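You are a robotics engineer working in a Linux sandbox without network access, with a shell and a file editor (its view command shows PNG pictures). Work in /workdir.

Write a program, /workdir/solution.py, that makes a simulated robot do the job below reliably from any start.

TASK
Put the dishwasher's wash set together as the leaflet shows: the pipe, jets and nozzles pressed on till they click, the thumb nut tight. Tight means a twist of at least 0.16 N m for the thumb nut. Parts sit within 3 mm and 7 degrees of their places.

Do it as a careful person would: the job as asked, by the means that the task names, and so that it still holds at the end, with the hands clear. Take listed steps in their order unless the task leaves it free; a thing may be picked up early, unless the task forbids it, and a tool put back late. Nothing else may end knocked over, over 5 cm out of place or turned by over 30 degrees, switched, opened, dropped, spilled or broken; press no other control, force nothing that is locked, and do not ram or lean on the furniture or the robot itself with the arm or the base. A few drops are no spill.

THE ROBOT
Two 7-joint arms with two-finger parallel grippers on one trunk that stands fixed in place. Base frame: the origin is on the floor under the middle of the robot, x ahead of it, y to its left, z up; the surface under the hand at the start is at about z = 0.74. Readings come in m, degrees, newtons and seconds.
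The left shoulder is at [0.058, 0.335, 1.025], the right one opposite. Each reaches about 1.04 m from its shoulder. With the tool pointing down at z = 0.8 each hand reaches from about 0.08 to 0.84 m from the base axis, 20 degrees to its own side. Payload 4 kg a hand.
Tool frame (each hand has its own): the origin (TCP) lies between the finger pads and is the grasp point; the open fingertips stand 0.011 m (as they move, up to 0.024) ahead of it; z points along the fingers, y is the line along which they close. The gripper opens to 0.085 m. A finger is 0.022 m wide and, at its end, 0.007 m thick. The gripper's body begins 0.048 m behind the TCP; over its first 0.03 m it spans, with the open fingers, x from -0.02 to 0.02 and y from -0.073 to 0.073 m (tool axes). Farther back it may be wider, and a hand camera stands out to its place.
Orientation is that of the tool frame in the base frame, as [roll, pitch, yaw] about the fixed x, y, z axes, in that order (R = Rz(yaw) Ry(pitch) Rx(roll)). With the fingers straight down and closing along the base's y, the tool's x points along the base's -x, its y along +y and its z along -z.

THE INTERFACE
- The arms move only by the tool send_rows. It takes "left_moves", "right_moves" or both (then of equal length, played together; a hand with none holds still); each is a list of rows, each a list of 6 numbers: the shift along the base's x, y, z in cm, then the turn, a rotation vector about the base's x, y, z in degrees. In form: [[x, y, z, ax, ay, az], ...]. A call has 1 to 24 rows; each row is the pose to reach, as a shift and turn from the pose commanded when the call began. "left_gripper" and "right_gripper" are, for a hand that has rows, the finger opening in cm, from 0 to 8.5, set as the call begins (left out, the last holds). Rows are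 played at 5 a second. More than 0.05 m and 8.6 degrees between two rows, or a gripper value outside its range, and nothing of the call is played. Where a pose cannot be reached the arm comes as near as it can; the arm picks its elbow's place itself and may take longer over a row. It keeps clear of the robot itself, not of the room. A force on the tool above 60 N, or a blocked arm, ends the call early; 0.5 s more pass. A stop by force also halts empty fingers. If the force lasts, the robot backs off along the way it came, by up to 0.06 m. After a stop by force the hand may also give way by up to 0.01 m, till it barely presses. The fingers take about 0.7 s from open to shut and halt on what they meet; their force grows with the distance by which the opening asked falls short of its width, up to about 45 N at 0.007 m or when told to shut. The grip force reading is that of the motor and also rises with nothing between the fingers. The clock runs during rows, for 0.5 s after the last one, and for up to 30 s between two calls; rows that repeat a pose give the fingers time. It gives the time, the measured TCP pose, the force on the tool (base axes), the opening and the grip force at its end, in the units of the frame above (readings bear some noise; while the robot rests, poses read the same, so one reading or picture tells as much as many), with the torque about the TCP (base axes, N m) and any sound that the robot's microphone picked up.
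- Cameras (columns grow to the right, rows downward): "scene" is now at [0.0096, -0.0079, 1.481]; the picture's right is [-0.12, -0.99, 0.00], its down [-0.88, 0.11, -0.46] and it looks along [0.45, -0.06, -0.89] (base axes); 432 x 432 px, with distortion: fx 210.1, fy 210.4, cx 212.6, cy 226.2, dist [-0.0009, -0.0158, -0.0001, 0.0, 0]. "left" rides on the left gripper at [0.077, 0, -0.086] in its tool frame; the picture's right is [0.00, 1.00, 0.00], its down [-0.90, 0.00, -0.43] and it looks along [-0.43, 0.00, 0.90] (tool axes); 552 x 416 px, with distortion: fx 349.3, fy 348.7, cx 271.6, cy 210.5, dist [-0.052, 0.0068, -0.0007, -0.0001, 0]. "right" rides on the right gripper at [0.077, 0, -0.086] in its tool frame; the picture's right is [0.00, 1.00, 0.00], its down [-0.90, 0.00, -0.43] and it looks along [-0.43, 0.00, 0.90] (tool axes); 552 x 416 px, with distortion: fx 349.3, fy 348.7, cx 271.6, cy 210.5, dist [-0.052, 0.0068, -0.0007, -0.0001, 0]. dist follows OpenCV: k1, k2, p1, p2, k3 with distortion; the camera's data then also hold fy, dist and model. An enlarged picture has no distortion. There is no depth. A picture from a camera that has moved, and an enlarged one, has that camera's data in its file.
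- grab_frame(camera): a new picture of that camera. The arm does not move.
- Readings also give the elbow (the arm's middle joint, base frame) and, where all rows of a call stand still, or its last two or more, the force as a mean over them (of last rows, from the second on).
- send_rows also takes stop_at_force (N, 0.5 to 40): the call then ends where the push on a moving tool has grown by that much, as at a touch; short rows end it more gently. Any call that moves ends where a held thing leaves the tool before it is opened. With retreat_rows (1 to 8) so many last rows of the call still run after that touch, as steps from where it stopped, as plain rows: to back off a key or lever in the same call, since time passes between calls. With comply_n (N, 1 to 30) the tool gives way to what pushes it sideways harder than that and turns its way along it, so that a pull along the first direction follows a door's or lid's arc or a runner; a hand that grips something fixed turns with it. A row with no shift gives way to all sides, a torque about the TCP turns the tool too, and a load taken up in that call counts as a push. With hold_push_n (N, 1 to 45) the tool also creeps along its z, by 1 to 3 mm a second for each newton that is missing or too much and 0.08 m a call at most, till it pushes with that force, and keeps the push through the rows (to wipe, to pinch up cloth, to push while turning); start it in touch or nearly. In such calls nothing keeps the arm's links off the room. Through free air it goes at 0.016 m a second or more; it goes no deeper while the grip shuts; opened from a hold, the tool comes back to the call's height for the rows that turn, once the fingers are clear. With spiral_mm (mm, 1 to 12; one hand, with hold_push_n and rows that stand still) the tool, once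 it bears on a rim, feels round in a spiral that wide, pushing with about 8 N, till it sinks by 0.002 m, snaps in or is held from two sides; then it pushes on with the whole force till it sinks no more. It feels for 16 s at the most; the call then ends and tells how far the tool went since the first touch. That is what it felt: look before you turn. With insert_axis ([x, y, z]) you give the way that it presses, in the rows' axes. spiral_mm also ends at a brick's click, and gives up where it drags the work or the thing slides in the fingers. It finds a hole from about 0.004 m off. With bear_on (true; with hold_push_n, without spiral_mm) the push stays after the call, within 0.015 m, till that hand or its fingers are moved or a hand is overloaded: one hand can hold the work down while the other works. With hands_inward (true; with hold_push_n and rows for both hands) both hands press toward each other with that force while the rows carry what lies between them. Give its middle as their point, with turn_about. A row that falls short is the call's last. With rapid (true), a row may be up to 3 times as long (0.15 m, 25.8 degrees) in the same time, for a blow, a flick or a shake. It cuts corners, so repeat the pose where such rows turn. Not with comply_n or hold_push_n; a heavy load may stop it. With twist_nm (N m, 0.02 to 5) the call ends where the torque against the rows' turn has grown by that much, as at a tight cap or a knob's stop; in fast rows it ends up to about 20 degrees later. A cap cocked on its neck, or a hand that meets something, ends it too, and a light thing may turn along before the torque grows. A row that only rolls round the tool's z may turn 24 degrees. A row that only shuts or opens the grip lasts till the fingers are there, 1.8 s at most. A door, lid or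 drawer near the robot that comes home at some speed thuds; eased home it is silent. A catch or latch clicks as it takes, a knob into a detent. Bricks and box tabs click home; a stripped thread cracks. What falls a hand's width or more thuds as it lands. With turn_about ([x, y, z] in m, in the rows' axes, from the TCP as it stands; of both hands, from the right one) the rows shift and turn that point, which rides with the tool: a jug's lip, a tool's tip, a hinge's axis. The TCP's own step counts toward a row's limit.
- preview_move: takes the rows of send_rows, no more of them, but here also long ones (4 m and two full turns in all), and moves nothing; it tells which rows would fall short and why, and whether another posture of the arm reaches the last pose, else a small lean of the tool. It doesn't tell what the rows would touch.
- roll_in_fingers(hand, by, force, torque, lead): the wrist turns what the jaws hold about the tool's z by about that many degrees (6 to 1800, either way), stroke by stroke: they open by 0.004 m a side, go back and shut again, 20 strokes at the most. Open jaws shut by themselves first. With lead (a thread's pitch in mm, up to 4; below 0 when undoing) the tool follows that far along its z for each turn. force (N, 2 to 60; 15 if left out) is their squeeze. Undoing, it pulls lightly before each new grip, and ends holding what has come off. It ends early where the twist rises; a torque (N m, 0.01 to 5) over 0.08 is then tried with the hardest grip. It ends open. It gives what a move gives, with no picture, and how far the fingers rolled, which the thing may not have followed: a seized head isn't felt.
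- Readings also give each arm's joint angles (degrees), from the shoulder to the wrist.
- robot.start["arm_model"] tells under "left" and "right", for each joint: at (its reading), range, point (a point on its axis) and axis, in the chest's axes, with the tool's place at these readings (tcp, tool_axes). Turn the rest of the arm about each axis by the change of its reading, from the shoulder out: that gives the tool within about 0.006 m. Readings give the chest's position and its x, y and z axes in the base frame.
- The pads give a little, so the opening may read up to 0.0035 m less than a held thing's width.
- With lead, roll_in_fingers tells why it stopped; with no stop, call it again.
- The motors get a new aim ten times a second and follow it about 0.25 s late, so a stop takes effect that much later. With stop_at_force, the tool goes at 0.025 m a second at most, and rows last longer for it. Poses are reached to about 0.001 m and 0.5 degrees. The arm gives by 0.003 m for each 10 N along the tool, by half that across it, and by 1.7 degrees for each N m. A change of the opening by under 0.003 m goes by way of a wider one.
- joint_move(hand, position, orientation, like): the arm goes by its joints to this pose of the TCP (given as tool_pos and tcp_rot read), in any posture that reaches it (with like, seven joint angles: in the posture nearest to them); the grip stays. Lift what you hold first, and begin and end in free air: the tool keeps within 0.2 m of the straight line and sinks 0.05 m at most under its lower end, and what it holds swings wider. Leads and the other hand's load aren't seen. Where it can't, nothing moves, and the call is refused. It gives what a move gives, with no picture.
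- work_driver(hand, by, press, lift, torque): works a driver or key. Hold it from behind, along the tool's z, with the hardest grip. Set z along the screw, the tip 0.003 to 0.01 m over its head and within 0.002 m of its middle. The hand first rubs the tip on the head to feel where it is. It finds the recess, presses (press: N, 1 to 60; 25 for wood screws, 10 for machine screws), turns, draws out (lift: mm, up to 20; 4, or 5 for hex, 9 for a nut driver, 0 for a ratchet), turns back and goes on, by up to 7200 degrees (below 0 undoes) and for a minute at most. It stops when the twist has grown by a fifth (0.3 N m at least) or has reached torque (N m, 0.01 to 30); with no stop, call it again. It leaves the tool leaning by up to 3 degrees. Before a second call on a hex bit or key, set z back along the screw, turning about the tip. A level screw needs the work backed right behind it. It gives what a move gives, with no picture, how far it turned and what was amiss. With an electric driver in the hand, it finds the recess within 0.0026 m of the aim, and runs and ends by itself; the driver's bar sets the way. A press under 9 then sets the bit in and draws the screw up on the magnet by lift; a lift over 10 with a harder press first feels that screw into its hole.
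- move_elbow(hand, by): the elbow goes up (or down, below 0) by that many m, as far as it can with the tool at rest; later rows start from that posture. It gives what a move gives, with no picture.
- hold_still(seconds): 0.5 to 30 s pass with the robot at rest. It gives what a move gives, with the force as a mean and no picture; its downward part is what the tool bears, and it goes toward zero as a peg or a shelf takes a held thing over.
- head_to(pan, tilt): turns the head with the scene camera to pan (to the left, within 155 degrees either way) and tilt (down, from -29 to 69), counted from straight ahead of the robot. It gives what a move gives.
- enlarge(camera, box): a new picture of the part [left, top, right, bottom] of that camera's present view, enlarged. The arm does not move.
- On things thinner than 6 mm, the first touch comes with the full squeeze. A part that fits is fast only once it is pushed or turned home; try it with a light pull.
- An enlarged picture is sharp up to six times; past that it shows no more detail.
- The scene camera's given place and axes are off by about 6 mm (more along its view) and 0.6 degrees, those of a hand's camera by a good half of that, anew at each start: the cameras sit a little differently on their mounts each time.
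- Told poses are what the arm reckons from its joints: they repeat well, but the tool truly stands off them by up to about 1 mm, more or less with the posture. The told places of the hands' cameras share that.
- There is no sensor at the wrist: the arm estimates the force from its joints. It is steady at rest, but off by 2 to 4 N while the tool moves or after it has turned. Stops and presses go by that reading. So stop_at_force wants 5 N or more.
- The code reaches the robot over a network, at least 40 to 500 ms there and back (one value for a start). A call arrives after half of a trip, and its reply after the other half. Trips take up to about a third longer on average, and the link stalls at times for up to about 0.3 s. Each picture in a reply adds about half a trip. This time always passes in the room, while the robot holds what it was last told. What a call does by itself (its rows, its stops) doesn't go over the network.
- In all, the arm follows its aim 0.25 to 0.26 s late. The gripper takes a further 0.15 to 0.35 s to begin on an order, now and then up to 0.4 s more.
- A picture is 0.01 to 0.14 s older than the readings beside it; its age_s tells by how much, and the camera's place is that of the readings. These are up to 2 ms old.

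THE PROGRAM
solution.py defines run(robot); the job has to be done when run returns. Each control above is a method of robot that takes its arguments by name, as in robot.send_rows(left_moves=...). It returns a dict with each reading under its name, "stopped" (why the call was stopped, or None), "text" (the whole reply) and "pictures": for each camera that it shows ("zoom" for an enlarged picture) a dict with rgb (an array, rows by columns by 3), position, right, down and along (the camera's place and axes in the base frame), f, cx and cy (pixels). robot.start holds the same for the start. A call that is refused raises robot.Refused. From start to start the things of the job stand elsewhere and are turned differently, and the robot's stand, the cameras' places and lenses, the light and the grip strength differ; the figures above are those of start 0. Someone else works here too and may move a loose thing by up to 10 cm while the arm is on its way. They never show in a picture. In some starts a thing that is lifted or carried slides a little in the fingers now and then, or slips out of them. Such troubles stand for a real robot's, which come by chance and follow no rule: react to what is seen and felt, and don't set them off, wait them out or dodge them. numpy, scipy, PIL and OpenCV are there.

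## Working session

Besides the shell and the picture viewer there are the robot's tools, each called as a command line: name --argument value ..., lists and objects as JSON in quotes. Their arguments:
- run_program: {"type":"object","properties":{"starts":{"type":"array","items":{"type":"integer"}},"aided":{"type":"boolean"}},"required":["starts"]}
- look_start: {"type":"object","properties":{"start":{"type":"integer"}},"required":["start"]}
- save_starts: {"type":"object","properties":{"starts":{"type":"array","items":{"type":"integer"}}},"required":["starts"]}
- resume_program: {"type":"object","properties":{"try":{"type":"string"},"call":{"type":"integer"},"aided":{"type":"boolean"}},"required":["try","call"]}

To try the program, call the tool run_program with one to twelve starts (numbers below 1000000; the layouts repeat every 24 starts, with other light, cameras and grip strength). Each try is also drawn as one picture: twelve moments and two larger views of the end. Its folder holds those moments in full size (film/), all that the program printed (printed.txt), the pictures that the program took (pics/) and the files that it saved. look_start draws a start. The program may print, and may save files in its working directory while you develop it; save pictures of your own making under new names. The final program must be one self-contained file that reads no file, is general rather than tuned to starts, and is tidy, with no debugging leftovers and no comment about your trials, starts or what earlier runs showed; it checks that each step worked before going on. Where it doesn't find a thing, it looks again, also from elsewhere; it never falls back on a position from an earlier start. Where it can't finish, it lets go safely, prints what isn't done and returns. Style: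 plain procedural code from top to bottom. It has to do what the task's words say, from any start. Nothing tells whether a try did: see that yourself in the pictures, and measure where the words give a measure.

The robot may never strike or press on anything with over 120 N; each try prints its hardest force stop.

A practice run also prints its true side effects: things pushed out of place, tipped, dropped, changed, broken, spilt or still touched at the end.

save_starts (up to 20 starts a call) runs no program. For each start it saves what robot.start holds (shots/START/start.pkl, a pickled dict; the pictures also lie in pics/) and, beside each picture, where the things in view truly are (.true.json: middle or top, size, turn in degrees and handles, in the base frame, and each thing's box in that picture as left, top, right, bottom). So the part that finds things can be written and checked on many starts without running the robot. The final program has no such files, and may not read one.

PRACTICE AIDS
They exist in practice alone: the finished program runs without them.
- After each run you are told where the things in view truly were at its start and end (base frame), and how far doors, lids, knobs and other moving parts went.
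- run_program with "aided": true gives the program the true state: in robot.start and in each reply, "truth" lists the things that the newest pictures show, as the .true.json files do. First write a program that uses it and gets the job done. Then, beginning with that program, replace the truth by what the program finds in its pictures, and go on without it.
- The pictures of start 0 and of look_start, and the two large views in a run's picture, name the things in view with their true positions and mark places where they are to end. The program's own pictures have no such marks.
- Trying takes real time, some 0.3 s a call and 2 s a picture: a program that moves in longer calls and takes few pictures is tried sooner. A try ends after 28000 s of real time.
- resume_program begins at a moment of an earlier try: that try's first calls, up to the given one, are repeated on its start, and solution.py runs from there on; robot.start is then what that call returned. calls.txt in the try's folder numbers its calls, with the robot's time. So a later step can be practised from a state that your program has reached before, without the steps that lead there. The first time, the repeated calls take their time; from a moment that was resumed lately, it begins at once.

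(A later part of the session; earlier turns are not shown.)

```bash
cd /workdir && ls -la . dev runs shots && cat dev/vis0.py
```

```text
.:
total 44
drwxr-xr-x  7 agent agent 4096 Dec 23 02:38 .
drwxr-xr-x 22 root  root  4096 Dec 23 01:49 ..
drwxr-xr-x  2 agent agent 4096 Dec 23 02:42 dev
drwxr-xr-x  2 agent agent 4096 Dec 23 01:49 pics
drwxr-xr-x 16 agent agent 4096 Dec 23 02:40 runs
drwxr-xr-x 14 agent agent 4096 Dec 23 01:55 shots
-rw-r--r--  1 agent agent 9362 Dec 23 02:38 solution.py
drwxr-xr-x  3 agent agent 4096 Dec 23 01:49 start0

dev:
total 92
drwxr-xr-x 2 agent agent 4096 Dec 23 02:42 .
drwxr-xr-x 7 agent agent 4096 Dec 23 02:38 ..
-rw-r--r-- 1 agent agent 3286 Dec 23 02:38 base0.py
-rw-r--r-- 1 agent agent 1194 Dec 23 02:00 base1.py
-rw-r--r-- 1 agent agent 1928 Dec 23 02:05 base2.py
-rw-r--r-- 1 agent agent 1420 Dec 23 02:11 base3.py
-rw-r--r-- 1 agent agent  904 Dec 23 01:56 e1.py
-rw-r--r-- 1 agent agent 1721 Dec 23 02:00 e2.py
-rw-r--r-- 1 agent agent 1897 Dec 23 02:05 e3.py
-rw-r--r-- 1 agent agent 2365 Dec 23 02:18 e4.py
-rw-r--r-- 1 agent agent 1534 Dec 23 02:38 e5.py
-rw-r--r-- 1 agent agent  386 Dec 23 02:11 lm.py
-rw-r--r-- 1 agent agent  788 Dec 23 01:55 ls_truth.py
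-rw-r--r-- 1 agent agent 2056 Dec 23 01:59 m1.py
-rw-r--r-- 1 agent agent 1261 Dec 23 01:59 m2.py
-rw-r--r-- 1 agent agent  474 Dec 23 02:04 m3.py
-rw-r--r-- 1 agent agent 1305 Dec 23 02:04 m4.py
-rw-r--r-- 1 agent agent 5862 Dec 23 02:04 m5.py
-rw-r--r-- 1 agent agent 1391 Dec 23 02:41 m6.py
-rw-r--r-- 1 agent agent  715 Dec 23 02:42 m7.py
-rw-r--r-- 1 agent agent  623 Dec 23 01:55 mont.py
-rw-r--r-- 1 agent agent 3662 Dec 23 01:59 vis0.py

runs:
total 64
drwxr-xr-x 16 agent agent 4096 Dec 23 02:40 .
drwxr-xr-x  7 agent agent 4096 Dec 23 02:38 ..
drwxr-xr-x  4 agent agent 4096 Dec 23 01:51 001_start0
drwxr-xr-x  4 agent agent 4096 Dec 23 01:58 003_start0
drwxr-xr-x  4 agent agent 4096 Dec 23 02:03 004_start0
drwxr-xr-x  4 agent agent 4096 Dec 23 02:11 005_start0
drwxr-xr-x  4 agent agent 4096 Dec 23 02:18 006_start0
drwxr-xr-x  4 agent agent 4096 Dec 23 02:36 007_start0
drwxr-xr-x  4 agent agent 4096 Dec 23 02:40 008_start0
drwxr-xr-x  4 agent agent 4096 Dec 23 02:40 008_start1
drwxr-xr-x  4 agent agent 4096 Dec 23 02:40 008_start10
drwxr-xr-x  4 agent agent 4096 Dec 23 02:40 008_start11
drwxr-xr-x  4 agent agent 4096 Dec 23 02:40 008_start3
drwxr-xr-x  4 agent agent 4096 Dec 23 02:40 008_start4
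drwxr-xr-x  4 agent agent 4096 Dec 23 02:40 008_start6
drwxr-xr-x  4 agent agent 4096 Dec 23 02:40 008_start8

shots:
total 56
drwxr-xr-x 14 agent agent 4096 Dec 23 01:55 .
drwxr-xr-x  7 agent agent 4096 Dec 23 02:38 ..
drwxr-xr-x  3 agent agent 4096 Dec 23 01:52 0
drwxr-xr-x  3 agent agent 4096 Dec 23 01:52 1
drwxr-xr-x  3 agent agent 4096 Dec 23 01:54 10
drwxr-xr-x  3 agent agent 4096 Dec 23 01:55 11
drwxr-xr-x  3 agent agent 4096 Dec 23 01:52 2
drwxr-xr-x  3 agent agent 4096 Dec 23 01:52 3
drwxr-xr-x  3 agent agent 4096 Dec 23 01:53 4
drwxr-xr-x  3 agent agent 4096 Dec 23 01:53 5
drwxr-xr-x  3 agent agent 4096 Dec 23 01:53 6
drwxr-xr-x  3 agent agent 4096 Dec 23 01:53 7
drwxr-xr-x  3 agent agent 4096 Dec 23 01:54 8
drwxr-xr-x  3 agent agent 4096 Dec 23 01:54 9
import numpy as np, cv2, pickle
from scipy.spatial.transform import Rotation as Rot
from scipy.optimize import least_squares
from scipy import ndimage as ndi
def camR(pic):
    M=np.c_[pic['right'],pic['down'],pic['along']];u,_,v=np.linalg.svd(M);return u@v
def adj(pic,d):
    c=dict(pic);R=camR(pic);c['position']=pic['position']+R@d[:3];R=R@Rot.from_rotvec(d[3:]).as_matrix()
    c['right'],c['down'],c['along']=R.T;return c
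def proj(pic,P):
    d=(np.atleast_2d(P)-pic['position'])@np.c_[pic['right'],pic['down'],pic['along']]
    x=d[:,0]/d[:,2];y=d[:,1]/d[:,2]
    k=pic.get('dist',np.zeros(5));r2=x*x+y*y;s=1+k[0]*r2+k[1]*r2*r2
    xd=x*s+2*k[2]*x*y+k[3]*(r2+2*x*x);yd=y*s+k[2]*(r2+2*y*y)+2*k[3]*x*y
    return np.c_[pic['cx']+pic['f']*xd,pic['cy']+pic.get('fy',pic['f'])*yd]
def ray(pic,uv):
    K=np.array([[pic['f'],0,pic['cx']],[0,pic.get('fy',pic['f']),pic['cy']],[0,0,1]])
    n=cv2.undistortPoints(np.array(uv,float).reshape(-1,1,2),K,np.array(pic.get('dist',np.zeros(5)),float))[:,0]
    return np.c_[n,np.ones(len(n))]@camR(pic).T
def onz(pic,uv,z):
    d=ray(pic,uv);return pic['position']+d*((z-pic['position'][2])/d[:,2])[:,None]
def tri(obs):
    A=0;b=0
    for pic,uv in obs:
        d=ray(pic,uv)[0];d/=np.linalg.norm(d);M=np.eye(3)-np.outer(d,d);A=A+M;b=b+M@pic['position']
    return np.linalg.solve(A,b)
def circ(c,r,n=40,a0=0,a1=2*np.pi):
    a=np.linspace(a0,a1,n,endpoint=False);return np.array(c)+r*np.c_[np.cos(a),np.sin(a),0*a],np.c_[-np.sin(a),np.cos(a),0*a]
def line(a,b,n=30):
    a=np.array(a,float);b=np.array(b,float);t=np.linspace(.04,.96,n)[:,None];return a+t*(b-a),np.tile((b-a)/np.linalg.norm(b-a),(n,1))
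def cat(L): return np.vstack([l[0] for l in L]),np.vstack([l[1] for l in L])
def search(pic,P,T,w):
    im=cv2.GaussianBlur(pic['rgb'].astype(np.float32),(0,0),0.7)
    uv=proj(pic,P);t=proj(pic,P+1e-4*T)-uv;t/=np.linalg.norm(t,axis=1)[:,None];n=np.c_[t[:,1],-t[:,0]]
    s=np.arange(-w-1,w+1.01,.25)
    g=0
    for o in (-1.5,0,1.5):
        q=(uv[:,None]+s[None,:,None]*n[:,None]+o*t[:,None]).astype(np.float32)
        g=g+np.stack([ndi.map_coordinates(im[...,c],[q[...,1],q[...,0]],order=1,mode='nearest') for c in range(3)],-1)/3
    G=np.linalg.norm(ndi.gaussian_filter1d(g,2.5,axis=1,order=1),axis=2)*4
    i=np.argmax(G[:,4:-4],1)+4;k=np.arange(len(P));a,b,c=G[k,i-1],G[k,i],G[k,i+1]
    off=s[i]+.25*np.clip(.5*(a-c)/(a-2*b+c-1e-9),-1,1)
    H,W=im.shape[:2]
    ok=(b>=a)&(b>=c)&(b>3)&(uv[:,0]>w+2)&(uv[:,1]>w+2)&(uv[:,0]<W-w-3)&(uv[:,1]<H-w-3)
    return uv+off[:,None]*n,n,ok
def draw(pic,P,sc=2,col=(255,0,255),im=None):
    if im is None: im=cv2.resize(pic['rgb'],None,fx=sc,fy=sc,interpolation=cv2.INTER_CUBIC)
    for u,v in proj(pic,P):
        if abs(u)<1e4 and abs(v)<1e4: cv2.circle(im,(int(((u+.5)*sc-.5)*16),int(((v+.5)*sc-.5)*16)),16,col,-1,cv2.LINE_AA,4)
    return im
def mont(ims,cols,fn):
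    h=max(i.shape[0] for i in ims);w=max(i.shape[1] for i in ims);M=np.zeros((h*((len(ims)+cols-1)//cols),w*cols,3),np.uint8)
    for k,i in enumerate(ims): M[k//cols*h:k//cols*h+i.shape[0],k%cols*w:k%cols*w+i.shape[1]]=i
    cv2.imwrite(fn,M[...,::-1])
np.set_printoptions(precision=4,suppress=True,linewidth=200)
_a=np.radians(25.5)
MR=np.c_[[0,1,0],[-np.cos(_a),0,-np.sin(_a)],[-np.sin(_a),0,np.cos(_a)]];MP=np.array([.077,0,-.086])
def fromtool(l,E=np.zeros(3)):
    c=dict(l['pic']);p,R=l['pose'];R=Rot.from_rotvec(E).as_matrix()@R;c['position']=p+R@MP;c['right'],c['down'],c['along']=(R@MR).T;return c
def fromcam(l,E=np.zeros(3)):
    c=dict(l['pic']);R=Rot.from_rotvec(E).as_matrix();p=l['pose'][0];c['position']=p+R@(c['position']-p);c['right'],c['down'],c['along']=(R@camR(c)).T;return c
```

```bash
cd /workdir && cat dev/base0.py dev/base1.py dev/base3.py dev/m4.py dev/lm.py dev/mont.py dev/ls_truth.py
```

```text
import numpy as np, cv2, pickle, time
from scipy.spatial.transform import Rotation as Rot
S={}
def call(name,**kw):
    t0=time.time()
    r=getattr(S['robot'],name)(**kw)
    if 'left_tool_pos' in r: S['r']=r
    r['wall']=time.time()-t0
    return r
def pose(h,r=None):
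    r=r or S['r']
    return np.array(r[h+'_tool_pos'],float),Rot.from_euler('xyz',r[h+'_tcp_rot'],degrees=True).as_matrix()
def axes(yaw,tilt=0):
    # camera side points along yaw; tilt>0 swings the fingers toward the camera side
    return (Rot.from_euler('z',yaw,degrees=True)*Rot.from_euler('y',-tilt,degrees=True)*Rot.from_euler('x',180,degrees=True)).as_matrix()
def go(h,p,R=None,grip=None,step=0.04,n=None,**kw):
    p0,R0=pose(h)
    d=np.array(p,float)-p0
    rv=np.zeros(3) if R is None else Rot.from_matrix(R@R0.T).as_rotvec(degrees=True)
    n=n or int(max(1,np.ceil(np.linalg.norm(d)/step),np.ceil(np.linalg.norm(rv)/8)))
    n=min(n,24)
    rows=[[*map(float,d*100*k/n),*map(float,rv*k/n)] for k in range(1,n+1)]
    kw[h+'_moves']=rows
    if grip is not None: kw[h+'_gripper']=grip
    return call('send_rows',**kw)
def rel(h,d,n=1,rv=(0,0,0),grip=None,still=0,**kw):
    d=np.array(d,float);rv=np.array(rv,float)
    rows=[[*map(float,d*100*k/n),*map(float,rv*k/n)] for k in range(1,n+1)]
    kw[h+'_moves']=rows+[rows[-1]]*still
    if grip is not None: kw[h+'_gripper']=grip
    return call('send_rows',**kw)
def jm(h,p,R,like=None):
    kw={} if like is None else {'like':like}
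    return call('joint_move',hand=h,position=[float(x) for x in p],orientation=Rot.from_matrix(R).as_euler('xyz',degrees=True).tolist(),**kw)
LOG=[]
def shot(h,tag,box=None):
    r=call('grab_frame',camera=h) if box is None else call('enlarge',camera=h,box=[int(round(b)) for b in box])
    pic=r['pictures'][h if box is None else 'zoom']
    LOG.append(dict(tag=tag,hand=h,pic=pic,pose=pose(h) if h!='scene' else None,truth=r.get('truth'),gap=S['r'].get(h+'_finger_gap'),q=S['r'].get(h+'_joint angles')))
    return pic
def proj(pic,P):
    d=np.atleast_2d(P)-pic['position']
    x=d@pic['right']/(d@pic['along']);y=d@pic['down']/(d@pic['along'])
    k=pic.get('dist',np.zeros(5));r2=x*x+y*y;s=1+k[0]*r2+k[1]*r2*r2
    return np.c_[pic['cx']+pic['f']*x*s,pic['cy']+pic.get('fy',pic['f'])*y*s]
def zoom(h,tag,P,z=4):
    pic0=S['robot'].start['pictures'][h] if 'cam' not in S else S['cam']
    p,R=pose(h)
    c=dict(pic0);c['position']=p+R@[0.077,0,-0.086];c['right']=R[:,1];c['down']=R@[-0.902,0,-0.432];c['along']=R@[-0.432,0,0.902]
    u,v=proj(c,P)[0];w=276/z;hh=208/z
    u=np.clip(u,w,552-w);v=np.clip(v,hh,416-hh)
    return shot(h,tag,[u-w,v-hh,u+w,v+hh])
KNOWN=('tool_pos','tcp_rot','wrist_force','torque','finger_gap','finger_force','joint angles','elbow','chest position','chest axes','head pan, tilt')
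def show(tag,h,r=None):
    r=r or S['r']
    ex=[l for l in r['text'].split('\n') if not l.split(':')[0].endswith(KNOWN) and not l.startswith('t:')]
    print(tag,'t',r['t'],'w%.1f'%r.get('wall',0),r[h+'_tool_pos'],r[h+'_tcp_rot'],'F',r[h+'_wrist_force'],'T',r[h+'_torque'],'gap',r[h+'_finger_gap'],r[h+'_finger_force'],r['stopped'],ex)
def dump(): pickle.dump(LOG,open('log.pkl','wb'))
def run(robot):
    S['robot']=robot;S['r']=robot.start
    try: main(robot)
    finally:
        dump(); pass
SH={'left':np.array([.058,.335,1.025]),'right':np.array([.058,-.335,1.025])}
def wrap(a): return (a+180)%360-180
def azim(h,p): return np.degrees(np.arctan2(p[1]-SH[h][1],p[0]-SH[h][0]))
def yawtilt(R):
    yaw=np.degrees(np.arctan2(R[0,1],-R[1,1]));d=np.array([np.cos(np.radians(yaw)),np.sin(np.radians(yaw)),0])
    return yaw,np.degrees(np.arctan2(R[:,2]@d,-R[2,2]))
def move(h,*ways,grip=None,**kw):
    p,R=pose(h);yaw,tilt=yawtilt(R)
    q7=S['r'][h+'_joint angles'][6]*(1 if h=='right' else -1)
    yaw=azim(h,p)+q7+wrap(yaw-azim(h,p)-q7)
    a=np.r_[p,yaw,tilt];pts=[]
    for w in ways:
        b=np.r_[w[0],azim(h,w[0])+wrap(w[1]-azim(h,w[0])),w[2]]
        n=int(max(1,np.ceil(np.linalg.norm((b-a)[:3])/.047),np.ceil(np.linalg.norm((b-a)[3:])/8)))
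        pts+=[a+(b-a)*k/n for k in range(1,n+1)];a=b
    for i in range(0,len(pts),20):
        rows=[[*map(float,(q[:3]-p)*100),*map(float,Rot.from_matrix(axes(*q[3:])@R.T).as_rotvec(degrees=True))] for q in pts[i:i+20]]
        k=dict(kw);k[h+'_moves']=rows
        if grip is not None: k[h+'_gripper']=grip
        r=call('send_rows',**k)
        q=pts[i:i+20][-1];p,R=q[:3],axes(*q[3:])
        if r['stopped']: break
    return r
def sh(tag,h):
    r=S['r']
    ex=[l for l in r['text'].split('\n') if not l.split(':')[0].endswith(KNOWN) and not l.startswith(('t:','stopped')) and 'joints allow' not in l and 'mean force' not in l]
    print(tag,r['t'],np.round(np.array(r[h+'_tool_pos'])*1e3,1).tolist(),'F',r[h+'_wrist_force'],'gap %.1f'%(r[h+'_finger_gap']*1e3),(r['stopped'] or '')[:70],ex or '')
def settle(h,p,yaw,tilt,v=False):
    rel(h,[0,0,.008],n=1);out=[]
    for dz in (.004,0):
        p0,R0=pose(h);d=p+[0,0,dz]-p0;rv=Rot.from_matrix(axes(yaw,tilt)@R0.T).as_rotvec(degrees=True)
        rel(h,d,rv=rv);p0,R0=pose(h)
        out+=[np.round((p+[0,0,dz]-p0)*1e3,1),np.round(Rot.from_matrix(axes(yaw,tilt)@R0.T).as_rotvec(degrees=True),1)]
    print('   settle',*out)
def pick(h,xy,low,w,yaw,tilt=0,up=1.03):
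    p=tcp([*xy,.74],low,w,yaw,tilt)
    move(h,([*p[:2],max(pose(h)[0][2],.9)],yaw,tilt),(p+[0,0,.03],yaw,tilt),(p,yaw,tilt),grip=w*100+2)
    settle(h,p,yaw,tilt)
    rel(h,[0,0,0],grip=0);sh('closed',h)
    move(h,([*p[:2],up],yaw,tilt))
def over(h,base,low,w,yaw,tilt,dz):
    p=tcp(base,low,w,yaw,tilt)
    move(h,([*p[:2],max(pose(h)[0][2],p[2]+dz)],yaw,tilt),(p+[0,0,dz+.01],yaw,tilt),(p+[0,0,dz],yaw,tilt));settle(h,p+[0,0,dz],yaw,tilt,True)
    print('seat',np.round(p*1e3,1));shot(h,'over',[96,145,456,416]);return p
def leave(h,w,up=1.03):
    rel(h,[0,0,0],grip=w*100+1.5);p,R=pose(h);move(h,([*p[:2],up],*yawtilt(R)))
from vis0 import *
L3=pickle.load(open('runs/003_start0/log.pkl','rb'));L4=pickle.load(open('runs/004_start0/log.pkl','rb'))
D={l['tag']:l for l in L4}
def model(g):
    x,y,z,a=g[:4];W,hx,hy,hr=.095,.11,-.04,.0227;Lh=.165
    c=[(-Lh,-W,0),(Lh,-W,0),(Lh,W,0),(-Lh,W,0)]
    P,T=cat([line(c[i],c[(i+1)%4],40) for i in range(4)]+[circ((s*hx,hy,0),hr) for s in(-1,1)])
    R=Rot.from_euler('z',a).as_matrix();return P@R.T+[x,y,z],T@R.T
def C(l,x,sh):
    c=adj(fromtool(l,x[10:13]),x[4:10]);c['cx']+=sh[0];c['cy']+=sh[1];return c
def cal(V,sh):
  x=np.r_[.498,-.111,.788,-np.pi/2,np.zeros(9)]
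  for w in (9,6,3,2):
    U=[l for l in V if w<5 or 'dist' in l['pic']]
    obs=[search(C(l,x,sh),*model(x),w) for l in U]
    def res(x):
        P,_=model(x);return np.concatenate([((proj(C(l,x,sh),P)-q)*n).sum(1)[ok]*349/l['pic']['f'] for l,(q,n,ok) in zip(U,obs)]+[x[10:13]/.002])
    r=least_squares(res,x,loss='soft_l1',f_scale=.3,x_scale=.001);x=r.x
  print(sh,x,np.median(abs(r.fun)),r.cost);return x
if __name__=='__main__':
  for sh in ((0,0),(.5,.5),(-.5,0),(-.5,-.5)): xr=cal([L3[i] for i in [0,1,2,3,4,5,8,11,14,7,10,13,16]],sh)
  xl=cal([l for l in L4 if l['tag']=='cal'],sh)
  pickle.dump({'left':xl,'right':xr},open('/tmp/cal0.pkl','wb'))
  print({k:v for k,v in L4[1]['pic'].items() if k!='rgb'})
from vis0 import *
import sys
L=pickle.load(open(sys.argv[1]+'/log.pkl','rb'));cols=int(sys.argv[2]);sc=float(sys.argv[3])
I=[int(a) for a in sys.argv[4:]] or range(len(L))
ims=[]
for i in I:
    im=cv2.resize(L[i]['pic']['rgb'],None,fx=sc,fy=sc,interpolation=cv2.INTER_AREA);cv2.putText(im,'%d %s'%(i,L[i]['tag']),(3,14),0,.45,(255,255,0),1);ims.append(im)
mont(ims,cols,'/tmp/a.png')
import sys
from PIL import Image, ImageDraw
# usage: mont.py out cols scale files...
out=sys.argv[1];cols=int(sys.argv[2]);sc=float(sys.argv[3]);fs=sys.argv[4:]
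ims=[Image.open(f).convert('RGB') for f in fs]
ims=[i.resize((int(i.width*sc),int(i.height*sc)),Image.LANCZOS) for i in ims]
w=max(i.width for i in ims);h=max(i.height for i in ims)
rows=(len(ims)+cols-1)//cols
M=Image.new('RGB',(w*cols,h*rows))
d=ImageDraw.Draw(M)
for k,i in enumerate(ims):
    M.paste(i,(k%cols*w,k//cols*h))
    p=fs[k].split('/')
    d.text((k%cols*w+2,k//cols*h+2),(p[-3][-10:] if len(p)>2 else '')+' '+p[-1],fill=(255,255,0))
M.save(out)
import json,pickle,sys
for s in map(int,sys.argv[1:]):
    st=pickle.load(open(f'shots/{s}/start.pkl','rb'))
    print('== start',s,st['left_tool_pos'],st['left_tcp_rot'],st['right_tool_pos'],st['right_tcp_rot'],st['head pan, tilt'],st['chest position'],st['left_joint angles'],st['right_joint angles'])
    print({c:(p['rgb'].shape,p['f'],p['position'].tolist()) for c,p in st['pictures'].items()})
    T={}
    for c in ('scene','left','right'):
        for t in json.load(open(f'shots/{s}/pics/000_{c}.true.json'))['things']:
            T[(t['name'],tuple(t.get('centre',[])))]=t
    print('; '.join(f"{t['name']} {t['centre'][:2]} {t['yaw']:.0f}"+(f" tilt{t['tilt']}" if t['tilt'] else '') for t in T.values()))
    print({t['name']:(t['size'],t['foot_top_z']) for t in T.values()})
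```

```bash
cd /workdir && python dev/ls_truth.py 0 1 2 3 4 5 6 7 8 9 10 11 | grep -v "^{'scene" | awk 'NR<=3 || !/^\{/' | cut -c1-1100; python - <<'E'
import json
print(json.dumps(json.load(open('/workdir/shots/0/pics/000_scene.true.json')))[:1500])
E
python dev/mont.py /tmp/a.png 4 1.0 shots/{0,1,2,3,4,5,6,7,8,9,10,11}/pics/000_scene.png
```

```text
== start 0 [0.4268, 0.1719, 1.0937] [-180.0, 0.0, 180.0] [0.4766, -0.2614, 1.0617] [-180.0, 0.1, 179.9] [-6.9, 62.8] [-0.0001, 0.0, 1.0247] [-19.2, 21.4, -61.8, 82.9, 18.8, 86.7, 138.1] [-35.2, 34.1, -77.5, 83.6, 33.2, 88.3, 139.0]
sump plate [0.498, -0.111] -90; filter basket [0.679, -0.126] -176; filter basket [0.487, -0.365] -169; bearing ring [0.679, 0.341] 35; wash arm [0.482, 0.126] 4; spacer [0.624, 0.229] -45; rinse arm [0.327, -0.196] -83; overflow pipe [0.568, -0.559] -72; wash jet [0.576, 0.314] 61; wash jet [0.366, 0.289] -11; wash jet [0.635, 0.053] 53; wash jet [0.417, 0.223] 112; rinse nozzle [0.715, -0.289] 48; rinse nozzle [0.549, -0.462] 30; rinse nozzle [0.406, -0.448] 10; rinse nozzle [0.544, -0.306] 75
{'sump plate': ([0.33, 0.19, 0.209], [0.74, 0.949]), 'filter basket': ([0.056, 0.053, 0.056], [0.74, 0.796]), 'bearing ring': ([0.032, 0.032, 0.01], [0.74, 0.75]), 'wash arm': ([0.3, 0.042, 0.024], [0.74, 0.764]), 'spacer': ([0.024, 0.024, 0.024], [0.74, 0.764]), 'rinse arm': ([0.28, 0.032, 0.021], [0.74, 0.761]), 'overflow pipe': ([0.034, 0.032, 0.062], [0.74, 0.802]), 'wash jet': ([0.019, 0.019, 0.017], [0.74, 0.757]), 'rinse nozzle': ([0.014, 0.014, 0.017], [0.74, 0.757])}
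== start 1 [0.4171, 0.5272, 1.122] [-180.0, 0.0, 180.0] [0.3755, 0.0303, 1.0864] [180.0, 0.1, 180.0] [33.4, 53.6] [-0.0001, -0.0001, 1.0247] [0.1, 14.2, 39.6, 78.8, -9.0, 90.2, -141.5] [49.7, 23.0, 1.7, 69.9, -0.6, 87.1, 131.8]
sump plate [0.463, 0.462] 165; filter basket [0.424, 0.727] 148; filter basket [0.427, 0.244] 135; bearing ring [0.549, 0.755] -40; wash arm [0.374, 0.644] 3; rinse arm [0.39, 0.157] -178; overflow pipe [0.493, -0.006] -8; wash jet [0.469, 0.857] 8; rinse nozzle [0.61, 0.291] -52; rinse nozzle [0.602, 0.24] 122; rinse nozzle [0.354, 0.282] 141; rinse nozzle [0.46, -0.096] -15; thumb nut [0.302, 0.021] 62
== start 2 [0.4268, 0.1713, 1.0733] [-180.0, 0.1, 179.9] [0.4259, -0.1727, 1.0782] [-180.0, 0.0, 180.0] [-0.8, 55.6] [-0.0001, -0.0002, 1.0248] [-1.0, 14.8, -31.8, 86.6, 7.9, 80.7, 148.9] [-10.6, 17.2, -45.8, 85.7, 12.3, 82.3, 144.4]
sump plate [0.46, -0.003] -87; filter basket [0.63, 0.434] 162; filter basket [0.653, -0.13] 136; bearing ring [0.413, 0.381] -108; wash arm [0.489, 0.293] -175; spacer [0.689, 0.244] 84; rinse arm [0.525, -0.269] -1; overflow pipe [0.425, -0.498] -38; wash jet [0.608, 0.092] 81; wash jet [0.477, 0.522] 134; wash jet [0.511, 0.231] -97; wash jet [0.341, 0.211] 0; rinse nozzle [0.549, -0.432] -37; rinse nozzle [0.363, -0.316] 65; rinse nozzle [0.599, -0.361] 159; rinse nozzle [0.384, -0.429] -97
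== start 3 [0.5184, 0.1633, 1.0344] [180.0, 0.0, 179.9] [0.4284, -0.1671, 1.083] [-180.0, 0.0, 179.9] [3.5, 50.6] [0.0001, 0.0001, 1.0249] [-4.3, 30.9, -41.9, 75.0, 20.3, 81.6, 143.7] [-9.1, 17.5, -45.0, 84.2, 12.4, 83.3, 143.9]
sump plate [0.698, 0.031] -88; filter basket [0.499, 0.074] -87; filter basket [0.54, -0.317] -159; bearing ring [0.676, 0.452] -150; wash arm [0.635, 0.322] 6; spacer [0.646, 0.548] 171; rinse arm [0.549, -0.186] 4; overflow pipe [0.858, -0.182] -130; wash jet [0.507, 0.443] -166; wash jet [0.393, 0.148] -124; wash jet [0.603, 0.452] 110; wash jet [0.623, 0.231] 148; rinse nozzle [0.484, -0.079] -17; rinse nozzle [0.364, -0.297] 152; rinse nozzle [0.627, -0.356] 139; rinse nozzle [0.499, -0.389] 52
== start 4 [0.4303, 0.1601, 1.1107] [180.0, 0.0, 179.9] [0.4027, -0.2211, 1.1216] [180.0, 0.1, -180.0] [-5.6, 56.4] [0.0001, 0.0001, 1.0249] [5.5, 14.6, -25.6, 79.1, 6.2, 87.7, 149.5] [-37.9, 19.4, -77.2, 84.5, 19.0, 90.9, 141.9]
sump plate [0.42, -0.054] -90; filter basket [0.618, 0.087] 39; filter basket [0.608, -0.159] -106; bearing ring [0.388, 0.327] -59; wash arm [0.517, 0.305] -96; spacer [0.299, 0.209] -80; rinse arm [0.774, -0.276] 158; overflow pipe [0.406, -0.476] 27; wash jet [0.313, 0.155] 8; wash jet [0.296, 0.322] -15; wash jet [0.435, 0.264] -55; wash jet [0.422, 0.172] 117; rinse nozzle [0.415, -0.355] 84; rinse nozzle [0.291, -0.501] 54; rinse nozzle [0.334, -0.248] -31; rinse nozzle [0.3, -0.3] 39
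== start 5 [0.452, 0.0813, 1.1036] [-179.9, 0.0, 179.9] [0.5366, -0.4585, 1.0423] [-180.0, 0.0, 180.0] [-14.9, 53.7] [-0.0001, 0.0, 1.0248] [20.4, 22.1, -19.0, 69.6, 7.0, 89.4, 142.0] [14.7, 31.5, 52.5, 74.9, -24.6, 85.1, -144.3]
sump plate [0.455, -0.106] 80; filter basket [0.668, 0.022] 132; filter basket [0.834, -0.232] 153; bearing ring [0.583, 0.252] -94; wash arm [0.509, 0.147] 0; spacer [0.743, 0.191] 39; rinse arm [0.477, -0.343] -8; overflow pipe [0.393, -0.572] 56; wash jet [0.679, 0.273] -45; wash jet [0.465, 0.243] -25; wash jet [0.399, 0.264] 147; wash jet [0.444, 0.307] -139; rinse nozzle [0.484, -0.425] 84; rinse nozzle [0.46, -0.56] -122; rinse nozzle [0.659, -0.232] -155; thumb nut [0.647, -0.139] -168
== start 6 [0.4465, 0.113, 1.0652] [-180.0, 0.1, 180.0] [0.4598, -0.2907, 1.0889] [179.9, 0.1, 179.8] [-6.1, 43.8] [0.0002, 0.0001, 1.0248] [12.8, 20.1, -23.9, 80.1, 8.2, 81.3, 143.3] [-42.3, 30.6, -79.9, 83.0, 30.1, 90.8, 144.3]
sump plate [0.588, -0.107] -90; filter basket [0.667, 0.3] 56; filter basket [0.727, -0.551] -113; bearing ring [0.619, 0.402] 50; wash arm [0.716, 0.124] -10; spacer [0.466, 0.205] -172; rinse arm [0.548, -0.32] -178; overflow pipe [0.669, -0.429] 40; wash jet [0.83, 0.291] -172; wash jet [0.824, 0.218] -137; wash jet [0.74, 0.211] -127; rinse nozzle [0.757, -0.215] -146; rinse nozzle [0.424, -0.037] -109; rinse nozzle [0.587, -0.377] -116; rinse nozzle [0.744, -0.328] 46; thumb nut [0.427, -0.377] -114
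== start 7 [0.4251, 0.1762, 1.1145] [-180.0, 0.0, 180.0] [0.4162, -0.1952, 1.0917] [179.9, 0.0, -180.0] [-0.8, 56.4] [0.0001, 0.0001, 1.0248] [0.7, 13.3, -28.9, 80.4, 6.4, 87.9, 150.9] [-24.9, 18.3, -62.2, 86.3, 16.2, 85.1, 142.5]
sump plate [0.441, -0.019] -90; filter basket [0.593, 0.422] -96; filter basket [0.409, -0.407] 109; bearing ring [0.458, 0.489] -140; wash arm [0.62, 0.236] 9; spacer [0.739, 0.06] 149; rinse arm [0.702, -0.318] -71; overflow pipe [0.576, -0.515] 83; wash jet [0.396, 0.289] 33; wash jet [0.689, 0.013] 89; wash jet [0.33, 0.212] 144; wash jet [0.609, 0.062] -84; rinse nozzle [0.49, -0.292] -17; rinse nozzle [0.589, -0.259] 155; rinse nozzle [0.553, -0.376] 27; rinse nozzle [0.666, -0.138] -79
== start 8 [0.4615, 0.2867, 1.0252] [180.0, 0.0, -180.0] [0.3686, -0.0718, 1.1304] [180.0, 0.0, -179.9] [12.4, 50.5] [0.0, -0.0, 1.0248] [-41.6, 34.2, -78.4, 92.1, 33.8, 81.7, 140.1] [39.6, 12.1, -0.3, 77.2, 0.1, 90.7, 140.3]
sump plate [0.54, 0.16] -90; filter basket [0.618, 0.455] 105; filter basket [0.748, 0.152] 75; bearing ring [0.675, 0.267] -67; wash arm [0.393, 0.468] 89; spacer [0.536, 0.462] 141; rinse arm [0.612, -0.061] -8; overflow pipe [0.43, -0.077] 152; wash jet [0.587, 0.625] 128; wash jet [0.68, 0.147] 104; wash jet [0.564, 0.359] -109; wash jet [0.677, 0.377] -1; rinse nozzle [0.779, 0.086] 94; rinse nozzle [0.483, -0.328] -161; rinse nozzle [0.399, -0.269] -67; rinse nozzle [0.822, -0.146] -25
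== start 9 [0.4386, 0.1388, 1.0844] [180.0, 0.0, -180.0] [0.4285, -0.1648, 1.091] [-180.0, 0.0, -179.9] [6.2, 59.0] [0.0, 0.0, 1.0248] [0.8, 19.1, -37.2, 80.3, 11.5, 84.3, 142.4] [-10.5, 18.3, -48.2, 82.6, 13.6, 85.1, 142.7]
sump plate [0.568, 0.029] -89; filter basket [0.776, 0.348] -174; filter basket [0.858, -0.355] 68; bearing ring [0.745, 0.175] 165; wash arm [0.6, 0.24] 0; spacer [0.66, 0.316] 48; rinse arm [0.722, -0.061] -96; overflow pipe [0.605, -0.18] 158; wash jet [0.501, 0.339] 175; wash jet [0.471, 0.292] -10; wash jet [0.563, 0.322] -31; wash jet [0.427, 0.152] 179; rinse nozzle [0.541, -0.202] -21; rinse nozzle [0.443, -0.091] 33; rinse nozzle [0.515, -0.246] -46; rinse nozzle [0.543, -0.329] -70
== start 10 [0.3766, -0.0111, 1.1158] [-179.9, 0.1, -179.9] [0.3702, -0.5063, 1.1314] [-180.0, 0.1, 180.0] [-43.6, 47.3] [-0.0001, -0.0, 1.0249] [46.7, 21.0, -0.5, 67.6, 0.2, 91.3, 132.8] [0.0, 5.7, 34.0, 85.6, -3.2, 89.6, -146.1]
sump plate [0.485, -0.452] 49; filter basket [0.641, -0.539] 38; bearing ring [0.851, -0.28] -53; wash arm [0.669, -0.315] -40; spacer [0.949, -0.266] -40; rinse arm [0.449, -0.7] -136; overflow pipe [0.242, -0.646] 16; wash jet [0.823, -0.101] -90; wash jet [0.686, -0.196] -130; wash jet [0.656, -0.124] 113; wash jet [0.751, -0.309] -88; rinse nozzle [0.368, -0.653] -121; rinse nozzle [0.473, -0.739] -90; rinse nozzle [0.32, -0.433] 139; thumb nut [0.314, -0.605] -30
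== start 11 [0.1632, 0.6579, 1.1126] [179.9, -0.1, -180.0] [0.3761, 0.0016, 1.0971] [180.0, 0.1, -180.0] [25.1, 53.8] [0.0, -0.0001, 1.0248] [-88.3, 4.8, -17.2, 89.6, 1.5, 85.8, -108.9] [46.2, 20.0, 0.0, 72.5, 0.0, 87.5, 133.9]
sump plate [0.591, 0.398] 159; filter basket [0.634, 0.801] 43; filter basket [0.77, 0.021] 150; bearing ring [0.491, 0.85] -177; wash arm [0.523, 0.6] -4; spacer [0.479, 0.734] 135; rinse arm [0.522, 0.089] -11; overflow pipe [0.665, -0.116] 61; wash jet [0.411, 0.763] 152; wash jet [0.39, 0.693] 50; wash jet [0.646, 0.727] -74; wash jet [0.75, 0.657] -62; rinse nozzle [0.427, 0.013] 72; rinse nozzle [0.629, 0.19] -80; rinse nozzle [0.604, -0.047] 147; thumb nut [0.823, 0.178] 57
{"time_s": 0.0, "things": [{"name": "sump plate", "centre": [0.498, -0.111, 0.844], "size": [0.33, 0.19, 0.209], "yaw": -90.0, "tilt": 0, "foot_top_z": [0.74, 0.949], "box": [180, 162, 268, 223]}, {"name": "filter basket", "centre": [0.679, -0.126, 0.768], "size": [0.056, 0.053, 0.056], "yaw": -176.0, "tilt": 0, "foot_top_z": [0.74, 0.796], "box": [214, 157, 226, 172]}, {"name": "filter basket", "centre": [0.487, -0.365, 0.768], "size": [0.056, 0.053, 0.056], "yaw": -169.0, "tilt": 0, "foot_top_z": [0.74, 0.796], "box": [276, 187, 290, 203]}, {"name": "bearing ring", "centre": [0.679, 0.341, 0.745], "size": [0.032, 0.032, 0.01], "yaw": 35.0, "tilt": 0, "foot_top_z": [0.74, 0.75], "box": [112, 173, 120, 179]}, {"name": "wash arm", "centre": [0.482, 0.126, 0.752], "size": [0.3, 0.042, 0.024], "yaw": 4.0, "tilt": 0, "foot_top_z": [0.74, 0.764], "box": [159, 179, 171, 244]}, {"name": "spacer", "centre": [0.624, 0.229, 0.752], "size": [0.024, 0.024, 0.024], "yaw": -45.0, "tilt": 0, "foot_top_z": [0.74, 0.764], "box": [136, 179, 143, 186]}, {"name": "rinse arm", "centre": [0.327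, -0.196, 0.75], "size": [0.28, 0.032, 0.021], "yaw": -83.0, "tilt": 0, "foot_top_z": [0.74, 0.761], "box": [214, 227, 284, 246]}, {"name": "overflow pipe", "centre": [0.568, -0.559, 0.771], "size": [0.034, 0.032, 0.062], "yaw": -72.0, "tilt": 0, "foot_top_z": [0.74, 0.802], "box": [314, 168, 329, 183]}, {"name": "wash jet", "centre": [0.576, 0.314, 0.748], "size": [0.019, 0.019, 0.017], "yaw": 61.0, "tilt":
```

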